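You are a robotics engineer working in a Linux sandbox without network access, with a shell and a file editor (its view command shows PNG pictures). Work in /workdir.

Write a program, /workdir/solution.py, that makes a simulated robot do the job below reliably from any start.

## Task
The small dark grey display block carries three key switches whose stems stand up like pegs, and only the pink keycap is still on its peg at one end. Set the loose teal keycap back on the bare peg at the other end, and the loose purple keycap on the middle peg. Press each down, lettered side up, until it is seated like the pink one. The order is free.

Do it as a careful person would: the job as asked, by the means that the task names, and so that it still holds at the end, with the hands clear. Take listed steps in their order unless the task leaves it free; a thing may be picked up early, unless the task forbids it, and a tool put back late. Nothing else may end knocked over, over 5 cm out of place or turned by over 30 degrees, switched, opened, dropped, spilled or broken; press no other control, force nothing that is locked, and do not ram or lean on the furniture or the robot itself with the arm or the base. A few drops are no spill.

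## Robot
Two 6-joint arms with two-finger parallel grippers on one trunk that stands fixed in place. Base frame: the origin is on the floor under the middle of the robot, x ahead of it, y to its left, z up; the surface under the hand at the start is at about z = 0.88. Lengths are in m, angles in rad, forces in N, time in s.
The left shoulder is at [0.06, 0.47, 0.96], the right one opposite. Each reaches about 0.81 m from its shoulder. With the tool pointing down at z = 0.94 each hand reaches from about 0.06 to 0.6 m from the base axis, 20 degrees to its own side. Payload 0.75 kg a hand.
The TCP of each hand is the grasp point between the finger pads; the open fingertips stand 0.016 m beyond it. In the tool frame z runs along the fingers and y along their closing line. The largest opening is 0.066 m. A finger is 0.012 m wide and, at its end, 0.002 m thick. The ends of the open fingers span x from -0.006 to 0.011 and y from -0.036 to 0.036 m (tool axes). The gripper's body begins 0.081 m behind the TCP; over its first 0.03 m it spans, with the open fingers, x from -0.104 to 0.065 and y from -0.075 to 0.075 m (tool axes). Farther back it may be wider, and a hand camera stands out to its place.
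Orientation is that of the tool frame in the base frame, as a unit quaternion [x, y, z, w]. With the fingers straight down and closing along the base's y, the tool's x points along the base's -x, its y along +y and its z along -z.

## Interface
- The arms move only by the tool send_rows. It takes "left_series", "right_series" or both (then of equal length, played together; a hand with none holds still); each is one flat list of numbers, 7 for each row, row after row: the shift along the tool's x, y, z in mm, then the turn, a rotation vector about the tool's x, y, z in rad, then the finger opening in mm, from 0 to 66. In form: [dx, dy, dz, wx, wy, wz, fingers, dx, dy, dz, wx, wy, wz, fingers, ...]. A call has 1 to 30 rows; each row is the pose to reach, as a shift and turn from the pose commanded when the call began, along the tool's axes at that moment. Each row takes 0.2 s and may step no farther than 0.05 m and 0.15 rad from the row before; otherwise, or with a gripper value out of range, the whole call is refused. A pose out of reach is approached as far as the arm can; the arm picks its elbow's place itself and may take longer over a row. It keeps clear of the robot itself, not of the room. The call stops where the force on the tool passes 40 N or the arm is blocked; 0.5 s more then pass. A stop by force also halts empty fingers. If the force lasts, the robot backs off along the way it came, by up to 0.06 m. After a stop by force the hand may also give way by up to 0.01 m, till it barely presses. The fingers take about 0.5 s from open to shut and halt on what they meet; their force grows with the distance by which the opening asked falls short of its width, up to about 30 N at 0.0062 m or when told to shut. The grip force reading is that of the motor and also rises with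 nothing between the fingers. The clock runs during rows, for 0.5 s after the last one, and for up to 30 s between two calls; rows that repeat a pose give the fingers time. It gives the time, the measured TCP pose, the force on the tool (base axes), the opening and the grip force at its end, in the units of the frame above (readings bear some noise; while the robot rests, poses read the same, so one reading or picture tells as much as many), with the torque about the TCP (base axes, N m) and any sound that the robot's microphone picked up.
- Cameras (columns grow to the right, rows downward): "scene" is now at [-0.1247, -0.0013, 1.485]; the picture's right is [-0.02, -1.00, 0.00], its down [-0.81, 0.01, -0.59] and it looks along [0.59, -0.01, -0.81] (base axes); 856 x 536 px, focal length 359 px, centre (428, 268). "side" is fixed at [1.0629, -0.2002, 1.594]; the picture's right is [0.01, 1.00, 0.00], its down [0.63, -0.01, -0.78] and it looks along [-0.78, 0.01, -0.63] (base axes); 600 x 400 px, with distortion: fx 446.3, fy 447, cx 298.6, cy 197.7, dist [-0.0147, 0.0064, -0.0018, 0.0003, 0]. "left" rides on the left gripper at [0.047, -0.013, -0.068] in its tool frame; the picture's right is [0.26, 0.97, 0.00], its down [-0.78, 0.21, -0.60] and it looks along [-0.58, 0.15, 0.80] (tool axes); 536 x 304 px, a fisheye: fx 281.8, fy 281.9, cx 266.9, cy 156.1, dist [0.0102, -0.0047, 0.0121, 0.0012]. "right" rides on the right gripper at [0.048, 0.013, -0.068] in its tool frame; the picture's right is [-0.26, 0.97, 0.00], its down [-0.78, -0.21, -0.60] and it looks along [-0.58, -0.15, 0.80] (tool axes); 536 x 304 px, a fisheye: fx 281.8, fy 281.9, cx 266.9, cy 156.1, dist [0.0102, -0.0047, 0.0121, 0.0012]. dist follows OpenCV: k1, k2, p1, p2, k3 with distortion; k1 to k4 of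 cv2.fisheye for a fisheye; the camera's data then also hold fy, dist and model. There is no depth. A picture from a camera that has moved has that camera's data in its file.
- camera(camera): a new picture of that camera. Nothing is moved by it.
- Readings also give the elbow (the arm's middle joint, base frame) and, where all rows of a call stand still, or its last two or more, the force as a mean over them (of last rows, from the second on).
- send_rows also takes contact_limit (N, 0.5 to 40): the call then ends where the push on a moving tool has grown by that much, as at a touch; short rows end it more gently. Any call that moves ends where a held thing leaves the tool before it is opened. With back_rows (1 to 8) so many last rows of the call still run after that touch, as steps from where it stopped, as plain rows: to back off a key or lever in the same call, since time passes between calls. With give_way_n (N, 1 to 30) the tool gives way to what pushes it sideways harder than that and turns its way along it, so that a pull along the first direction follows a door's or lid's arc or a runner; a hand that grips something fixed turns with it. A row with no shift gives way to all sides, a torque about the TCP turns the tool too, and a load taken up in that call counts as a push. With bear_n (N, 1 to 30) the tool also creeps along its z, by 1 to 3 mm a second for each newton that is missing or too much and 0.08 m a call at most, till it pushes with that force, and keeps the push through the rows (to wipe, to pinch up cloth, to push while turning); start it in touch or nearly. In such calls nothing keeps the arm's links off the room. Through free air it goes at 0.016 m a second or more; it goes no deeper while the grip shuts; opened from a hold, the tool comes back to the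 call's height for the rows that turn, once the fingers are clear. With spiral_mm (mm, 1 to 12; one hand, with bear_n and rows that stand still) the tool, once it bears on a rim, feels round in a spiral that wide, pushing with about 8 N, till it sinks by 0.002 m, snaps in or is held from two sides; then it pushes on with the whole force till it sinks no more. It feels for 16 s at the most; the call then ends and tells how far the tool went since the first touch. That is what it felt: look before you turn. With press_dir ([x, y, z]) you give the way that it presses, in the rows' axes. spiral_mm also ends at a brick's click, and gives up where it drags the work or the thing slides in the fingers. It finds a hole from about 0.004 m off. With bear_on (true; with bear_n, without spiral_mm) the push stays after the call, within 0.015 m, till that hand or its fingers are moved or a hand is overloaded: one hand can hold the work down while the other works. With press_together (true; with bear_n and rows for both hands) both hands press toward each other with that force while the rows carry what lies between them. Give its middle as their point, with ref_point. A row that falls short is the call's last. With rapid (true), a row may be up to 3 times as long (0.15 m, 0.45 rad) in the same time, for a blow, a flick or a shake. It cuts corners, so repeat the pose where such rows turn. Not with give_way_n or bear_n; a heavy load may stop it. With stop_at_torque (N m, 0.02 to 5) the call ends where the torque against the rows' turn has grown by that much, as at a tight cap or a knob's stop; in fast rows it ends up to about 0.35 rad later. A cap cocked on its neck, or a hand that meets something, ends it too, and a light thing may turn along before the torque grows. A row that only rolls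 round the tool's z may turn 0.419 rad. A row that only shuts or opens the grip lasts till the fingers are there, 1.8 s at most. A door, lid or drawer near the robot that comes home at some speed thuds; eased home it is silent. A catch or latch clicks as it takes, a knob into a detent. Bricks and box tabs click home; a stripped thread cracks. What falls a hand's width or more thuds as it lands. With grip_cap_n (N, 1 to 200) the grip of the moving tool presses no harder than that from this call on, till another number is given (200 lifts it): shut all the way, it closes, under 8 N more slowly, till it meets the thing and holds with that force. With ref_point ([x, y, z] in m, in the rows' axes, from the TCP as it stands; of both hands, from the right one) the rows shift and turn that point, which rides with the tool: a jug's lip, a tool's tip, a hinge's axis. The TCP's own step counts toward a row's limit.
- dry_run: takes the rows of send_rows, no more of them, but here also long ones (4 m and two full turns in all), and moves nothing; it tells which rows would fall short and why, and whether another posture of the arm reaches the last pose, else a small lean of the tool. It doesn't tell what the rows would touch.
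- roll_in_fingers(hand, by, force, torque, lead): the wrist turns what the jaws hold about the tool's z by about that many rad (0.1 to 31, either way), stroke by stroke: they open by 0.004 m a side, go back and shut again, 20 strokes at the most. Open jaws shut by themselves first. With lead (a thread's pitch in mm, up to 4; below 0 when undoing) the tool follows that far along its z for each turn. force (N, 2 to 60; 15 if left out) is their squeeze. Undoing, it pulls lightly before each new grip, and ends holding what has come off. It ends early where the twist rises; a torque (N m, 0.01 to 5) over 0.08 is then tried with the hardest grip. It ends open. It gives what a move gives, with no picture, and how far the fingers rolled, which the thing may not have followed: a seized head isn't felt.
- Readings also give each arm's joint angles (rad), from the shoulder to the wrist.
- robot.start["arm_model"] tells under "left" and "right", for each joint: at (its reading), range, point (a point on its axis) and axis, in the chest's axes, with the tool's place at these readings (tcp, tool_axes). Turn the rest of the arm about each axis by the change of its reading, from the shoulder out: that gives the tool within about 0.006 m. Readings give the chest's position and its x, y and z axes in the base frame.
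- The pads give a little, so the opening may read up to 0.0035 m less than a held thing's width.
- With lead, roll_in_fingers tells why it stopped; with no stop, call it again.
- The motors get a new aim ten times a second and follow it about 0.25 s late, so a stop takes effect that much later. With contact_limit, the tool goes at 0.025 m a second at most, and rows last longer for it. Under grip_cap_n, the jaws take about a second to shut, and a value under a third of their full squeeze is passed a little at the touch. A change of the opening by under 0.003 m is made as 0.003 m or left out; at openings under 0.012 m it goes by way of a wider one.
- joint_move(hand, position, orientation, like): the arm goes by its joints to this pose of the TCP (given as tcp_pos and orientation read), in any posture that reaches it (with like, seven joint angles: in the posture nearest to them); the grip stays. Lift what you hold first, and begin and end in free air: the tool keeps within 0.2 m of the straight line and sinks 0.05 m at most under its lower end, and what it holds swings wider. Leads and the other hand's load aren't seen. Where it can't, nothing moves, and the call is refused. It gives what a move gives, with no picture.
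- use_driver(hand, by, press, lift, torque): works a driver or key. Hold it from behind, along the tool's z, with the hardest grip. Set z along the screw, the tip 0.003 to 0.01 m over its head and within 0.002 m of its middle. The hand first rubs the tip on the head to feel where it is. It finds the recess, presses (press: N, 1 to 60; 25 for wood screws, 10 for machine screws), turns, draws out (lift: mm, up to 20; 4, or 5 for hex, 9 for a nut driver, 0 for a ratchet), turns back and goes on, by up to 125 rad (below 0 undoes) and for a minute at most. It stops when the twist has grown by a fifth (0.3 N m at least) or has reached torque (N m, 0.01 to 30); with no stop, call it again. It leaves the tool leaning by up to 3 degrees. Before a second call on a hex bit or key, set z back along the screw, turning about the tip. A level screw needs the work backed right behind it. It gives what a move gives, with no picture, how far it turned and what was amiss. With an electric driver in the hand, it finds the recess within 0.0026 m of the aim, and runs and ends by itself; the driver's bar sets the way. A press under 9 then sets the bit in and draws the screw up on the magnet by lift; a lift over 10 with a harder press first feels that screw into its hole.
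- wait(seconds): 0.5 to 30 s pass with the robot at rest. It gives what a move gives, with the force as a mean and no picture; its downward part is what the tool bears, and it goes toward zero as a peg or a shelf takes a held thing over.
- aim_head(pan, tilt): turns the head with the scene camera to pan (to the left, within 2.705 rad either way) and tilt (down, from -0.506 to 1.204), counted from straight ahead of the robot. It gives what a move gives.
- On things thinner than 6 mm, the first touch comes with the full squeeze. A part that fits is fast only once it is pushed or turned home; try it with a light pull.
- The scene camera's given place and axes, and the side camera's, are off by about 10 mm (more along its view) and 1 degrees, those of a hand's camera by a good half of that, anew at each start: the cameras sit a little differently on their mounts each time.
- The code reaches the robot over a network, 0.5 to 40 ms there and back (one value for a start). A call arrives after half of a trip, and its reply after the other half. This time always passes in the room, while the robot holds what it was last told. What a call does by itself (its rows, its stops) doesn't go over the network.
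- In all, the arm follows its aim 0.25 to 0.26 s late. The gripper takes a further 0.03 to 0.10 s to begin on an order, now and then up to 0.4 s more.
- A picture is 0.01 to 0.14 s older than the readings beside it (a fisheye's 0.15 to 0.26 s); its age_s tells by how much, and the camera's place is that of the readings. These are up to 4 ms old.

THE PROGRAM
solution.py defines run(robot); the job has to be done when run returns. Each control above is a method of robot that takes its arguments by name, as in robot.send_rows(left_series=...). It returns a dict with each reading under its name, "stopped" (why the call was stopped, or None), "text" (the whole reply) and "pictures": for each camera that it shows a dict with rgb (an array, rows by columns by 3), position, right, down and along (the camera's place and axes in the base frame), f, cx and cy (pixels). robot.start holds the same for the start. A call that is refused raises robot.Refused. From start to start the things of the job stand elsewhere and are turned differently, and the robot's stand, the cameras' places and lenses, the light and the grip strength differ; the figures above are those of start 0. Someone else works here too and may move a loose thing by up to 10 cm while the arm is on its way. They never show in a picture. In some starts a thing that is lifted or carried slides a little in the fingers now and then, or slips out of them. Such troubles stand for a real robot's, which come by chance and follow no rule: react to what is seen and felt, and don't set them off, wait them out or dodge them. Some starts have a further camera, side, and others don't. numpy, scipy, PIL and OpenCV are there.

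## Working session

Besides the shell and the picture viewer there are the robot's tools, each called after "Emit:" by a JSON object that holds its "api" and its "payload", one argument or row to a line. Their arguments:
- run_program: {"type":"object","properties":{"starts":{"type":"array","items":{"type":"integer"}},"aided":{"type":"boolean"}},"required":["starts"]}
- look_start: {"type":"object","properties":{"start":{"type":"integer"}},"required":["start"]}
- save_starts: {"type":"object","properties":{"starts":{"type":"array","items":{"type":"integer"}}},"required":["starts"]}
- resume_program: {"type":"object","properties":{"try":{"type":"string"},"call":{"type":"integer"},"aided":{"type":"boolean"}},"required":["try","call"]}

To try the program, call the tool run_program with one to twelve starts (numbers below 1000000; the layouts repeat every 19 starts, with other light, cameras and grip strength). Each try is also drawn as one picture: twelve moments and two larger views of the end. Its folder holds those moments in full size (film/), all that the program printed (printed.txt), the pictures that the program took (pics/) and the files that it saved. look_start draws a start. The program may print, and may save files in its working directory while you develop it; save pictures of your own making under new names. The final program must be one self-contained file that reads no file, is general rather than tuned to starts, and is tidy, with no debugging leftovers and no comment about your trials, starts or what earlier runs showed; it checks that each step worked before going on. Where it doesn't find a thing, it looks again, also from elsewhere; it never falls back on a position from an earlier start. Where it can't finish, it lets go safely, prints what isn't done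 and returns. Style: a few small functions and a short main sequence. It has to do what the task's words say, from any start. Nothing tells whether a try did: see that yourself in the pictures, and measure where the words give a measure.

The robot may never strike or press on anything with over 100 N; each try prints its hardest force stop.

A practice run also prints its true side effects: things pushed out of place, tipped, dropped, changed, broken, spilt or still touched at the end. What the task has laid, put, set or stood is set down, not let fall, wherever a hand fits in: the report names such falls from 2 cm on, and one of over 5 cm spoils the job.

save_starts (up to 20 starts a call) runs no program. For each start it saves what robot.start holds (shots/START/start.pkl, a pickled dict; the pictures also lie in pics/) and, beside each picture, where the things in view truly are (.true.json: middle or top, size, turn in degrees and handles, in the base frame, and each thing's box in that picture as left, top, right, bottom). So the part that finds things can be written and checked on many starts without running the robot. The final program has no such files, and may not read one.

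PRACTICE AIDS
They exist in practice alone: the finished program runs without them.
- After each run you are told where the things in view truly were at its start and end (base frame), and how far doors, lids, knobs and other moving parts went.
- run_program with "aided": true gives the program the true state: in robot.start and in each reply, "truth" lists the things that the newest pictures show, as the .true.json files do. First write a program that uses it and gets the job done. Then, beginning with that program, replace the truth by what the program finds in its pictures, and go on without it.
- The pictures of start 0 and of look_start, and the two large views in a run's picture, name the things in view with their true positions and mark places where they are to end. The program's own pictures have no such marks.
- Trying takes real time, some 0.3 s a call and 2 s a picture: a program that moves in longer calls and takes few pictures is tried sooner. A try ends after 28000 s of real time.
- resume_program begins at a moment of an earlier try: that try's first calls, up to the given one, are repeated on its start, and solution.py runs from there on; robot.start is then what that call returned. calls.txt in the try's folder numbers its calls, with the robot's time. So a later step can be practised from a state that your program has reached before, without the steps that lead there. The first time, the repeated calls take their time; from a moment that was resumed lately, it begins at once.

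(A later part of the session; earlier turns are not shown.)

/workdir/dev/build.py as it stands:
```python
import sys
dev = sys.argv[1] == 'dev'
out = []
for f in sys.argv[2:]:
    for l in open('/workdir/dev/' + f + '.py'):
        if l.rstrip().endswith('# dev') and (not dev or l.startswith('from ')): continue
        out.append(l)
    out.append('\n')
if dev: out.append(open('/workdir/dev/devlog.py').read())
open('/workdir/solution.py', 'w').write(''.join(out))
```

```bash
cd /workdir; ls; ls runs | tail -20; wc -l dev/{vis,find,arm,plan,job}.py; cat dev/b.sh; cat dev/job.py
```

```text
dev
pics
runs
shots
solution.py
start0
010_start1
011_start1
012_start0
012_start1
012_start3
013_start0
013_start3
014_start0
014_start1
014_start3
015_start0
016_start0
017_start1
018_start1
018_start5
018_start6
019_start1
019_start3
019_start4
019_start6
  280 dev/vis.py
  223 dev/find.py
  175 dev/arm.py
   69 dev/plan.py
  259 dev/job.py
 1006 total
cd /workdir; python3 dev/build.py ${1:-dev} vis find arm plan job $2 && python3 -c "import ast;ast.parse(open('/workdir/solution.py').read())" && wc -l solution.py
from plan import *  # dev

HOVER, OVER = 8 * MM, 20 * MM


def park(arm):
    arm.travel(shift(0.33, 0.36 if arm.side == 'left' else -0.36, 1.06) @ upright(0), 0.09)


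def views(robot, arms):
    """Pictures of the bench from one place after another."""
    for pan, tilt in ((0, 0.95), (0.25, 0.8), (-0.25, 0.8)):
        robot.aim_head(pan=pan, tilt=tilt)
        time.sleep(0.3)
        yield View(robot.camera(camera='scene')['pictures']['scene'])
    if 'side' in robot.start['pictures']:
        yield View(robot.camera(camera='side')['pictures']['side'])
    for arm in arms:
        for x, y in ((0.36, 0.1), (0.46, 0.2), (0.28, 0.05)):
            arm.travel(shift(x, y if arm.side == 'left' else -y, 1.0) @ upright(0), 0.09)
            yield arm.look()
        park(arm)


def survey(robot, arms, capped, colour):
    """Rough poses of the block and of the loose caps; looks on till it has the block and the cap of this colour."""
    block, caps = None, {}
    for view in views(robot, arms):
        if block is None:
            found, score = spot_block(view, capped)
            block = found if score > 0.75 else None
        for name in set(PEGS) - capped - set(caps):
            for point, _, _ in blobs(view, name, BENCH + 4 * MM)[:1]:
                caps[name] = shift(*point[:2], BENCH)
        note('survey', view=view, block=None if block is None else to_vector(block), caps={k: np.round(v[:2, 3], 3).tolist() for k, v in caps.items()})  # dev
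        if block is not None and colour in caps:
            return block, caps
    raise Trouble('the block was not found' if block is None else 'it was not found')


def see_cap(arm, colour, like, within):
    """The loose cap's pose as the hand's camera has it, and the picture."""
    view = arm.look()
    cap, agree, clear = fit_loose_cap(view, colour, like)
    note('cap', arm, T=cap, agree=float(agree), clear=float(clear), v=None if cap is None else to_vector(cap) / np.r_[[MM] * 3, [DEG] * 3])  # dev
    if cap is None or norm(cap[:3, 3] - like[:3, 3]) > within:
        raise Trouble('it was no longer where it had been')
    if agree < 0.6 or clear < 0.55:
        raise Trouble('it was not seen lying lettered side up')
    return cap, view


def inspect(arms, colour, rough):
    """Looks at a cap from above with the nearer hand; gives that hand and the cap's pose."""
    arm = min(arms, key=lambda arm: norm(rough[:3, 3] - arm.points[1]))
    facing = rough @ turn(z=arm.posture(rough @ upright(0))[0] / 2)
    arm.travel(shift(z=CLEAR) @ facing @ grasp(0), CLEAR)
    return arm, see_cap(arm, colour, facing, 45 * MM)[0]


def corrected(T, rough, cap):
    """A pose from the survey as a hand would see it, going by a cap that both have seen."""
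    return pose((cap @ turn(z=-heading(cap)))[:3, :3] @ T[:3, :3], T[:3, 3] + cap[:3, 3] - rough[:3, 3])


class Hold:
    """A cap in the fingers: where it came from, how it looks and where it sits in the tool's frame."""

    def __init__(self, arm, colour, cap, view):
        self.arm, self.colour, self.source = arm, colour, cap
        self.likeness = Likeness(view, inv(view.pose) @ cap, colour)
        for force in (5, 10, 15):
            arm.set_grip(0, grip_cap_n=force)
        self.width, self.gripped = arm.opening, inv(arm.tool) @ cap
        self.gripped[1, 3] = 0
        self.gripped = self.pose = self.gripped @ turn(z=-np.arctan2(self.gripped[1, 0], self.gripped[1, 1]))
        self.look()

    def look(self):
        """Takes a picture and measures the cap anew; as its sides slope, the opening tells how far it has slid down."""
        view, arm = self.arm.look(), self.arm
        expected = self.gripped @ shift(z=(arm.opening - self.width) / 0.6)
        T, likeness = self.likeness.find(view, inv(arm.mount) @ expected)
        note('held', arm, held=arm.mount @ T, like=float(likeness), op=arm.opening / MM, d=to_vector(inv(self.gripped) @ arm.mount @ T) / np.r_[[MM] * 3, [DEG] * 3])  # dev
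        if likeness < 0.7 or not 9 * MM < arm.opening < 19 * MM:
            raise Trouble('it was not in the fingers as it should be')
        self.pose = arm.mount @ T
        view.blockers.append((T, CAP))
        return view

    def tool_at(self, target, height):
        return target @ shift(z=height) @ inv(self.pose)


def pick(arm, colour, cap, grip):
    """Brings the fingers round the cap by sight and grips it."""
    arm.set_grip(OPEN)
    arm.travel(shift(z=35 * MM) @ cap @ grip, CLEAR)
    for step in range(8):
        seen, view = see_cap(arm, colour, cap, 30 * MM)
        seen = nearest_turn(seen, cap)
        if abs(wrap(heading(seen) - heading(cap))) > 20 * DEG:
            raise Trouble('it was turned')
        cap = seen
        miss = to_vector(inv(cap) @ arm.tool @ inv(grip))
        note('miss', arm, miss=miss / np.r_[[MM] * 3, [DEG] * 3])  # dev
        if (np.abs(miss) < np.r_[1.2 * MM, 1.4 * MM, 0.8 * MM, 2 * DEG, 5 * DEG, 3 * DEG] * (1 + 0.2 * max(step - 3, 0))).all():
            return Hold(arm, colour, cap, view)
        if norm(miss[:3]) > 22 * MM or norm(miss[:2]) > 7 * MM:
            arm.settle(cap @ shift(z=12 * MM) @ grip, 2 * MM, 2.5 * MM)
        else:
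            arm.settle(cap @ grip, 1 * MM, 0.8 * MM)
    raise Trouble('the fingers did not come to lie round it')


def let_go(arm):
    arm.relax()
    arm.set_grip(28)
    arm.move(shift(z=35 * MM) @ arm.tool)


def bare(view, spot):
    """Whether the picture shows nothing but bench round this spot."""
    steps = np.arange(-20, 21, 2) * MM
    points = apply(inv(view.pose) @ spot, [(x, y, 0) for x in steps for y in steps])
    points = points[view.shows(points)]
    return len(points) > 100 and sample(view.map('bench'), view.project(points)[None]).mean() > 0.85


def set_down(hold, spot):
    """Sets the cap on a bare place at or beside this spot, feeling for the bench."""
    arm = hold.arm
    for x, y in ((0, 0), (0.05, 0), (0, 0.05), (0, -0.05), (0.05, 0.05), (0.05, -0.05)):
        place = shift(x, y) @ spot
        arm.travel(hold.tool_at(place, CLEAR - GRIP_HEIGHT), CLEAR)
        view = arm.look()
        view.blockers.append((inv(arm.mount) @ hold.pose, CAP))
        note('bare', bare=bare(view, place))  # dev
        if bare(view, place):
            break
    arm.settle(hold.tool_at(place, 10 * MM), 3 * MM, 3 * MM)
    for depth in (18, 12, 12, 12):
        if arm.lower(depth * MM) < (depth - 4) * MM:
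            break
    let_go(arm)


def sight(hold, block, capped, span):
    """The block's pose, from the same picture in which the held cap is measured."""
    view = hold.look()
    found, agree = track_block(view, block, capped, span)
    if agree < 0.6:
        spotted, _ = spot_block(view, capped)
        found, agree = track_block(view, block if spotted is None else spotted, capped, 14 * MM)
    note('sight', hold.arm, block=found, capped=list(capped), agree=float(agree), b=found[:3, 3] / MM)  # dev
    if agree < 0.6:
        raise Trouble('the block was not seen where it had been')
    return found


def line_up(hold, block, place, capped):
    """Brings the cap by sight to where the shoulder will let it down on its place on the block; gives the block and the drop."""
    arm, span = hold.arm, 14 * MM
    arm.travel(hold.tool_at(block @ place, OVER), CLEAR)
    for step in range(10):
        block = sight(hold, block, capped, span)
        peg = block @ place
        if strain(arm, hold.tool_at(peg, 0)) > 25:
            raise Trouble('its peg was out of this hand\'s reach')
        miss, slant = to_vector(inv(peg) @ arm.tool @ hold.pose), arm.slant(peg[:3, 3])
        aside = norm(miss[:2] - miss[2] * (slant @ peg[:3, :2]))
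        note('aside', aside=aside / MM, miss=miss / np.r_[[MM] * 3, [DEG] * 3])  # dev
        if aside < (0.7 + 0.1 * step) * MM and miss[2] < 13 * MM and norm(miss[3:]) < (3 + 0.3 * step) * DEG:
            return block, miss[2]
        if aside > 20 * MM:
            arm.travel(hold.tool_at(peg, OVER), CLEAR)
        else:
            height, span = HOVER + 3 * MM * (aside > 4 * MM), 4 * MM
            arm.settle(shift(*slant * height) @ hold.tool_at(peg, height), 0.6 * MM + aside / 10, 3 * MM)
    raise Trouble('it could not be lined up with its peg')


def press_on(hold, block, place, capped):
    """Presses the cap on its peg, harder by steps, till it snaps home; gives the block's pose."""
    arm = hold.arm
    arm.snapped = False
    for _ in range(4):
        block, drop = line_up(hold, block, place, capped)
        arm.lower(drop + 1 * MM)
        for force in (10, 5, 4):
            arm.bear(force)
            if arm.snapped:
                note('snapped', force=force, miss=to_vector(inv(sight(hold, block, capped, 4 * MM) @ place) @ arm.tool @ hold.pose) / np.r_[[MM] * 3, [DEG] * 3])  # dev
                return block
        note('nosnap', miss=to_vector(inv(sight(hold, block, capped, 4 * MM) @ place) @ arm.tool @ hold.pose) / np.r_[[MM] * 3, [DEG] * 3])  # dev
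        arm.relax()
    raise Trouble('it did not snap on')


def check_seated(arm, colour, block, capped):
    """Looks whether the cap, let go, sits on its peg as the pink one does."""
    view = arm.look()
    block, agree = track_block(view, block, capped | {colour}, 8 * MM)
    expected = inv(view.pose) @ block @ seat(colour)
    T, fits = fit(view, expected, [CAP], np.r_[[2 * MM] * 3, [3 * DEG] * 3], (2, 1.5))
    miss = to_vector(inv(expected) @ T)
    note('check', arm, block=block, capped=list(capped | {colour}), agree=float(agree), fits=float(fits), miss=miss / np.r_[[MM] * 3, [DEG] * 3], clear=float(read_legend(view, T, colour)[1]))  # dev
    if min(agree, fits) < 0.6 or norm(miss[:3]) > 2.5 * MM or norm(miss[3:]) > 6 * DEG:
        raise Trouble('it was not seen seated')


def carry_cap(robot, arms, colour, capped):
    """One carry of a cap; tells whether that seated it."""
    block, caps = survey(robot, arms, capped, colour)
    rough = caps.pop(colour)
    looker, cap = inspect(arms, colour, rough)
    seen = pose(block[:3, :3], corrected(block, rough, cap)[:3, 3])
    carry = plan(arms, cap, seen @ seat(colour), seen, list(caps.values()))
    note('plan', side=carry.arm.side, cost=carry.cost, lean=np.arcsin(carry.grip[0, 2]) / DEG, yaws=np.array([heading(carry.source), heading(carry.target)]) / DEG, to=carry.target[:3, 3] / MM)  # dev
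    if carry.arm is not looker:
        park(looker)
    hold = pick(carry.arm, colour, carry.source, carry.grip)
    if carry.target[2, 3] < seen[2, 3] + 15 * MM:
        set_down(hold, corrected(carry.target, cap, hold.source))
        return False
    try:
        block = press_on(hold, corrected(block, rough, hold.source), inv(seen) @ carry.target, capped)
    except Trouble:
        if carry.arm.opening > 9 * MM and not carry.arm.snapped:
            set_down(hold, hold.source)
        raise
    let_go(carry.arm)
    check_seated(carry.arm, colour, block, capped)
    return True


def withdraw(arms):
    for arm in arms:
        if arm.grip == 0:
            let_go(arm)
        park(arm)


def run(robot):
    arms, capped = [Arm(robot, 'left'), Arm(robot, 'right')], {'pink'}
    for arm in arms:
        park(arm)
        arm.calibrate()
    for colour in ('teal', 'purple'):
        for _ in range(4):
            try:
                if carry_cap(robot, arms, colour, capped):
                    capped.add(colour)
            except Trouble as trouble:
                print(colour, trouble)
                note('trouble', what=str(trouble))  # dev
            withdraw(arms)
            if colour in capped:
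                break
```

```bash
cd /workdir; cat dev/arm.py dev/plan.py dev/devlog.py dev/sl.sh
```

```text
from find import *  # dev

JOINTS = [0, 1, 3, 4, 5, 6]
PLAY = np.array([3, 15, 6, 3, 5, 4]) * 1e-3
SIDE = np.array([1, 1, 1, 1, -1, 1])
GIVE = np.array([0, 1 / 210, 1 / 330, 0, 0, 0])


class Trouble(Exception):
    """A step did not work; the job goes on from a fresh look."""


def upright(yaw):
    """Fingers down; at yaw 0 the camera is on the side of the trunk."""
    return turn(z=yaw) @ turn(y=np.pi)


class Arm:
    """One arm with its camera. Poses are those of the tool, as the motors read them."""

    def __init__(self, robot, side):
        self.robot, self.side, self.grip, self.snapped = robot, side, 66, False
        model, start = robot.start['arm_model'][side], robot.start
        chest = pose(np.array(start['chest axes']).T, start['chest position'])
        self.zero = np.array(model['at'])[JOINTS]
        self.points = apply(chest, model['point'])[JOINTS]
        self.axes = unit(np.array(model['axis'])[JOINTS] @ chest[:3, :3].T)
        self.home = chest @ pose(Rotation.from_matrix(np.array(model['tool_axes']).T).as_matrix(), model['tcp'])
        self.wrist = apply(inv(self.home), self.points[4])
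        self.span = norm(self.points[2] - self.points[1]) + norm(self.points[4] - self.points[2])
        self.read(start)
        self.aim, self.bias = self.tool, PLAY * SIDE - [0, 0.011, 0, 0, 0, 0]
        self.given_mount = self.mount = inv(self.tool) @ View(start['pictures'][side]).pose

    def read(self, reply):
        self.reply = reply
        self.tool = pose(Rotation.from_quat(reply[self.side + '_orientation']).as_matrix(), reply[self.side + '_tcp_pos'])
        self.joints = self.solve(self.tool, np.array(reply[self.side + '_joint angles'])[JOINTS])
        self.opening = reply[self.side + '_opening']
        self.snapped = self.snapped or 'snap' in str(reply.get('heard'))

    def forward(self, joints):
        """The tool's pose at these joint angles, and its Jacobian."""
        T, axes, points = np.eye(4), [], []
        for R, axis, point in zip(Rotation.from_rotvec(self.axes * (joints - self.zero)[:, None]).as_matrix(), self.axes, self.points):
            axes.append(T[:3, :3] @ axis)
            points.append(apply(T, point))
            T = T @ pose(R, point - R @ point)
        T = T @ self.home
        return T, np.hstack([np.cross(axes, T[:3, 3] - np.array(points)), axes]).T

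    def posture(self, goal):
        """What a pose asks of the arm: its swing, the share of its full stretch, the wrist's roll."""
        out = apply(goal, self.wrist) - self.points[1]
        swing = np.arctan2(out[1], out[0])
        return swing, norm(out) / self.span, wrap(heading(goal) - swing - np.pi)

    def within_reach(self, goal):
        """The pose, leant towards the shoulder about the fingertips as far as it takes to reach it."""
        for _ in range(80):
            swing, stretch, _ = self.posture(goal)
            if stretch < 0.99:
                break
            tips = apply(goal, TIPS)
            goal = shift(*tips) @ turn(np.sin(swing) * DEG / 2, -np.cos(swing) * DEG / 2) @ shift(*-tips) @ goal
        return goal

    def solve(self, goal, joints=None):
        """The joint angles that come nearest to this pose."""
        if joints is None:
            goal = self.within_reach(goal)
            swing, _, roll = self.posture(goal)
            joints = np.array([swing * self.axes[0, 2], 0.6, 1.0, 0, 1.5, roll * np.sign(self.axes[5, 2])])
        for _ in range(40):
            T, J = self.forward(joints)
            error = np.r_[goal[:3, 3] - T[:3, 3], Rotation.from_matrix(goal[:3, :3] @ T[:3, :3].T).as_rotvec()]
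            if np.abs(error).max() < 1e-6:
                break
            step = np.linalg.solve(J.T @ J + 1e-5 * np.eye(6), J.T @ error)
            joints = joints + step * min(1, 0.3 / np.abs(step).max())
        return joints

    def send(self, poses, **options):
        """Commands these poses, one row each."""
        for k in range(0, len(poses), 30):
            rows = [[*v[:3] / MM, *v[3:], self.grip] for v in (to_vector(inv(self.aim) @ T) for T in poses[k:k + 30])]
            try:
                self.read(self.robot.send_rows(**{self.side + '_series': np.ravel(rows).tolist()}, **options))
            except self.robot.Refused as refusal:
                raise Trouble(f'a move was refused: {refusal}')
            self.aim = self.tool if self.reply['stopped'] else poses[k:k + 30][-1]
            note('send', self, options=options)  # dev
            if self.reply['stopped']:
                raise Trouble(self.reply['stopped'])

    def path(self, start, end, step=25 * MM):
        """Poses between two sets of joint angles: the tool goes straight and turns as the joints do."""
        a, b = self.forward(start)[0], self.forward(end)[0]
        count = int(max(norm(b[:3, 3] - a[:3, 3]) / step, np.abs(end - start).sum() / 0.14)) + 1
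        return [pose(self.forward(start + t * (end - start))[0][:3, :3], a[:3, 3] + t * (b[:3, 3] - a[:3, 3]))
                for t in np.arange(1, count + 1) / count]

    def commanded(self):
        return self.solve(self.aim, self.joints)

    def move(self, goal):
        """Goes straight to a pose, within some millimetres."""
        joints = self.solve(goal)
        lead = self.bias - PLAY * SIDE + PLAY * np.clip((joints - self.joints) / 0.01, -1, 1)
        self.send(self.path(self.commanded(), joints + lead))

    def travel(self, goal, clearance):
        """Goes to a pose by way of a height at which the fingertips are clear of all things."""
        for T in (self.tool, goal):
            missing = BENCH + clearance - apply(T, TIPS)[2]
            if missing > 3 * MM:
                self.move(shift(z=missing) @ T)
        self.move(goal)

    def settle(self, goal, across, up, tries=4):
        """Comes to a pose with each joint from the same side, and again with the miss allowed for, till it is there."""
        joints = self.solve(goal)
        for k in range(tries):
            aim = joints + self.bias
            back, rest = aim - SIDE * (2 * PLAY + 0.012), aim - SIDE * PLAY
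            self.send(self.path(self.commanded(), back) + [self.forward(q)[0] for q in (back, (back + aim) / 2, aim, aim, rest)])
            miss = self.tool[:3, 3] - goal[:3, 3]
            self.bias = self.bias + (0.7 if norm(miss) > 2.5 * MM else 0.4) * (joints - self.joints).clip(-0.015, 0.015)
            note('settle', self, miss=miss / MM, turn=to_vector(inv(goal) @ self.tool)[3:] / DEG, bias=self.bias * 1000)  # dev
            if norm(miss[:2]) < across and abs(miss[2]) < up:
                break

    def slant(self, point):
        """How far a point of the hand goes sideways for each unit that the shoulder lifts it."""
        out = point - self.points[1]
        return np.r_[-out[2] * out[:2] / (out[:2] @ out[:2]), 0]

    def lower(self, depth):
        """Lets the hand down by its shoulder alone; gives how far it went."""
        start, top = self.commanded(), self.tool[2, 3]
        end = start.copy()
        end[1] = self.joints[1] + self.bias[1] - depth / self.forward(self.joints)[1][2, 1]
        self.send(self.path(start, end, 3 * MM) + [self.forward(end)[0]])
        return top - self.tool[2, 3]

    def bear(self, force):
        """Bears straight down with about so much more force."""
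        start = self.commanded()
        end = start - force * self.forward(self.joints)[1][2] * GIVE
        self.send(self.path(start, end, 4 * MM) + [self.forward(end)[0]] * 2)

    def relax(self):
        """Stays where it is and presses on nothing."""
        self.send(self.path(self.commanded(), self.joints + self.bias - SIDE * PLAY, 8 * MM))

    def set_grip(self, opening, **options):
        self.grip = opening
        self.send([self.aim] * 3, **options)

    def look(self):
        time.sleep(0.5)
        view = View(self.robot.camera(camera=self.side)['pictures'][self.side])
        self.tool = view.pose @ inv(self.given_mount)
        view.pose = self.tool @ self.mount
        view.blockers = [(inv(self.mount), finger) for finger in fingers(self.opening)]
        note('look', self, view=view)  # dev
        return view

    def calibrate(self):
        """Finds where the camera truly sits on the hand."""
        T, agree = find_fingers(self.look(), inv(self.given_mount), self.opening)
        note('calibrate', self, agree=agree, off=(inv(T) - self.given_mount)[:3, 3] / MM)  # dev
        if agree > 0.7:
            self.mount = inv(T)
        return agree > 0.7
from arm import *  # dev

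GRIP_HEIGHT, OPEN, CLEAR = 3.8 * MM, 34, 50 * MM
LEANS = np.arange(-36, 37, 4) * DEG
HAND = fingers(OPEN * MM) + [Solid('body', [(-81, -104, 65, -75, 75), (-120, -104, 65, -75, 75)]),
                             Solid('camera', [(-50, 30, 75, -35, 35), (-90, 30, 75, -35, 35)])]
BULK = MM * np.array([(x, y, 16) for x in range(-50, 51, 5) for y in (-20, -10, 10, 20)]
                     + [(x, y, 36) for x in range(-40, 41, 5) for y in (-8, 0, 8)])
Carry = namedtuple('Carry', 'cost arm source target grip')


def grasp(lean):
    """The tool's pose in the frame of the cap that it grips by its sloping sides."""
    touch = TIPS + [4 * MM * np.clip(lean / (20 * DEG), -1, 1), 0, 0]
    return shift(z=GRIP_HEIGHT) @ turn(y=np.pi - lean) @ shift(*-touch)


def strain(arm, tool):
    """The cost of a pose near the end of the arm's reach or roll."""
    _, stretch, roll = arm.posture(tool)
    return (max(stretch - 0.94, 0) / 0.025) ** 3 + abs(roll / (130 * DEG)) ** 2 + (max(abs(roll) - 140 * DEG, 0) / (5 * DEG)) ** 2


def crowding(tool, block):
    """The cost of a hand that comes near the block at this pose."""
    points = apply(inv(tool) @ block, BULK)
    gap = min((points @ part.normals.T - part.levels).max(1).min() for part in HAND)
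    return (max(10 * MM - gap, 0) / (3 * MM)) ** 2


def pose_cost(arm, cap, grip, block):
    """The cost of gripping a cap at this pose; on the block, the camera sees most when it looks across the row."""
    cost = strain(arm, cap @ grip)
    if cap[2, 3] > block[2, 3] + 15 * MM:
        return cost + 0.7 * abs(np.cos(heading(cap) - heading(block)))
    return cost + crowding(cap @ grip, block) if cost < 50 else cost


def best_carry(arms, source, target, block):
    """The easiest way for one hand to take a cap from one pose to another; both are given as that hand faces the cap."""
    options = []
    for arm in arms:
        for start, end in zip(quarter_turns(source), quarter_turns(target)):
            for lean in LEANS:
                grip = grasp(lean)
                cost = pose_cost(arm, start, grip, block) + pose_cost(arm, end, grip, block) + (lean / (10 * DEG)) ** 2
                options.append(Carry(cost, arm, start, end, grip))
    return min(options, key=first)


def free_spots(cap, block, others):
    """Poses on the bench midway between the arms, no nearer than what lies on it, and clear of that."""
    nearest = min(T[0, 3] for T in (cap, block, *others))
    spots = [shift(x, y, cap[2, 3]) for x in nearest + np.array([0, 0.03, 0.06]) for y in np.arange(-0.09, 0.1, 0.03)]
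    return [spot @ turn(z=yaw * DEG) for spot in spots for yaw in range(0, 360, 45)
            if norm(apply(block, BULK)[:, :2] - spot[:2, 3], axis=1).min() > 35 * MM
            and all(norm(other[:2, 3] - spot[:2, 3]) > 50 * MM for other in others)]


def plan(arms, cap, peg, block, others):
    """The next carry: to the peg, or, where no hand reaches both well, to a spot from which the other hand takes it on."""
    direct = best_carry(arms, cap, peg, block)
    options = [(direct.cost, direct)]
    if direct.cost > 5:
        for spot in free_spots(cap, block, others):
            leg = best_carry(arms, cap, spot, block)
            if leg.cost + 3 < min(options, key=first)[0]:
                options.append((leg.cost + 3 + best_carry(arms, spot, peg, block).cost, leg))
    return min(options, key=first)[1]
import pickle as _pickle, time as _time
_LOG = []
def note(tag, arm=None, **k):
    e = dict(tag=tag, **k)
    if arm is not None:
        e.update(side=arm.side, tool=arm.tool.copy(), aim=arm.aim.copy(), mount=arm.mount.copy(), opening=arm.opening, joints=arm.joints.copy(),
                 reply={a: b for a, b in arm.reply.items() if a not in ('pictures', 'truth')})
    if 'view' in e:
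        v = e['view']
        e['view'] = dict(rgb=v.image.astype('uint8'), pose=v.pose.copy(), focal=v.focal, centre=v.centre, fisheye=v.fisheye)
    _LOG.append(e)
    show = {a: (np.round(b, 2).tolist() if isinstance(b, (np.ndarray, float)) else b) for a, b in k.items() if a not in ('view', 'truth', 'capped') and not (isinstance(b, np.ndarray) and b.shape == (4, 4))}
    line = '%d %s' % (len(_LOG) - 1, tag)
    if tag == 'send':
        r, s = arm.reply, arm.side
        line += ' %s t%.1f p%s lag%s F%s op%.1f g%s %s' % (s[0], r['clock'], np.round(arm.tool[:3, 3] * 1000, 1).tolist(), np.round((arm.tool - arm.aim)[:3, 3] * 1000, 1).tolist(), r[s + '_ft_force'], arm.opening * 1000, r[s + '_gripper_force'], r['stopped'] or '')
        extra = {a: b for a, b in r.items() if not a.startswith(('left', 'right', 'chest', 'head')) and a not in ('pictures', 'truth', 'text', 'clock', 'stopped')}
        show = {**show['options'], **extra}
    with open('log.txt', 'a') as f: f.write(line + ' ' + (str(show).replace("'", '') if show else '') + '\n')
def _save():
    _pickle.dump(_LOG, open('log.pkl', 'wb'))
_run = run
def run(robot):
    try:
        _run(robot)
    finally:
        _save()
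# short log
for r in "$@"; do for d in /workdir/runs/$r*; do echo "== $d"; grep -v "^[0-9]* \(look\|settle\|send\)" $d/log.txt | cut -c1-170; done; done
```

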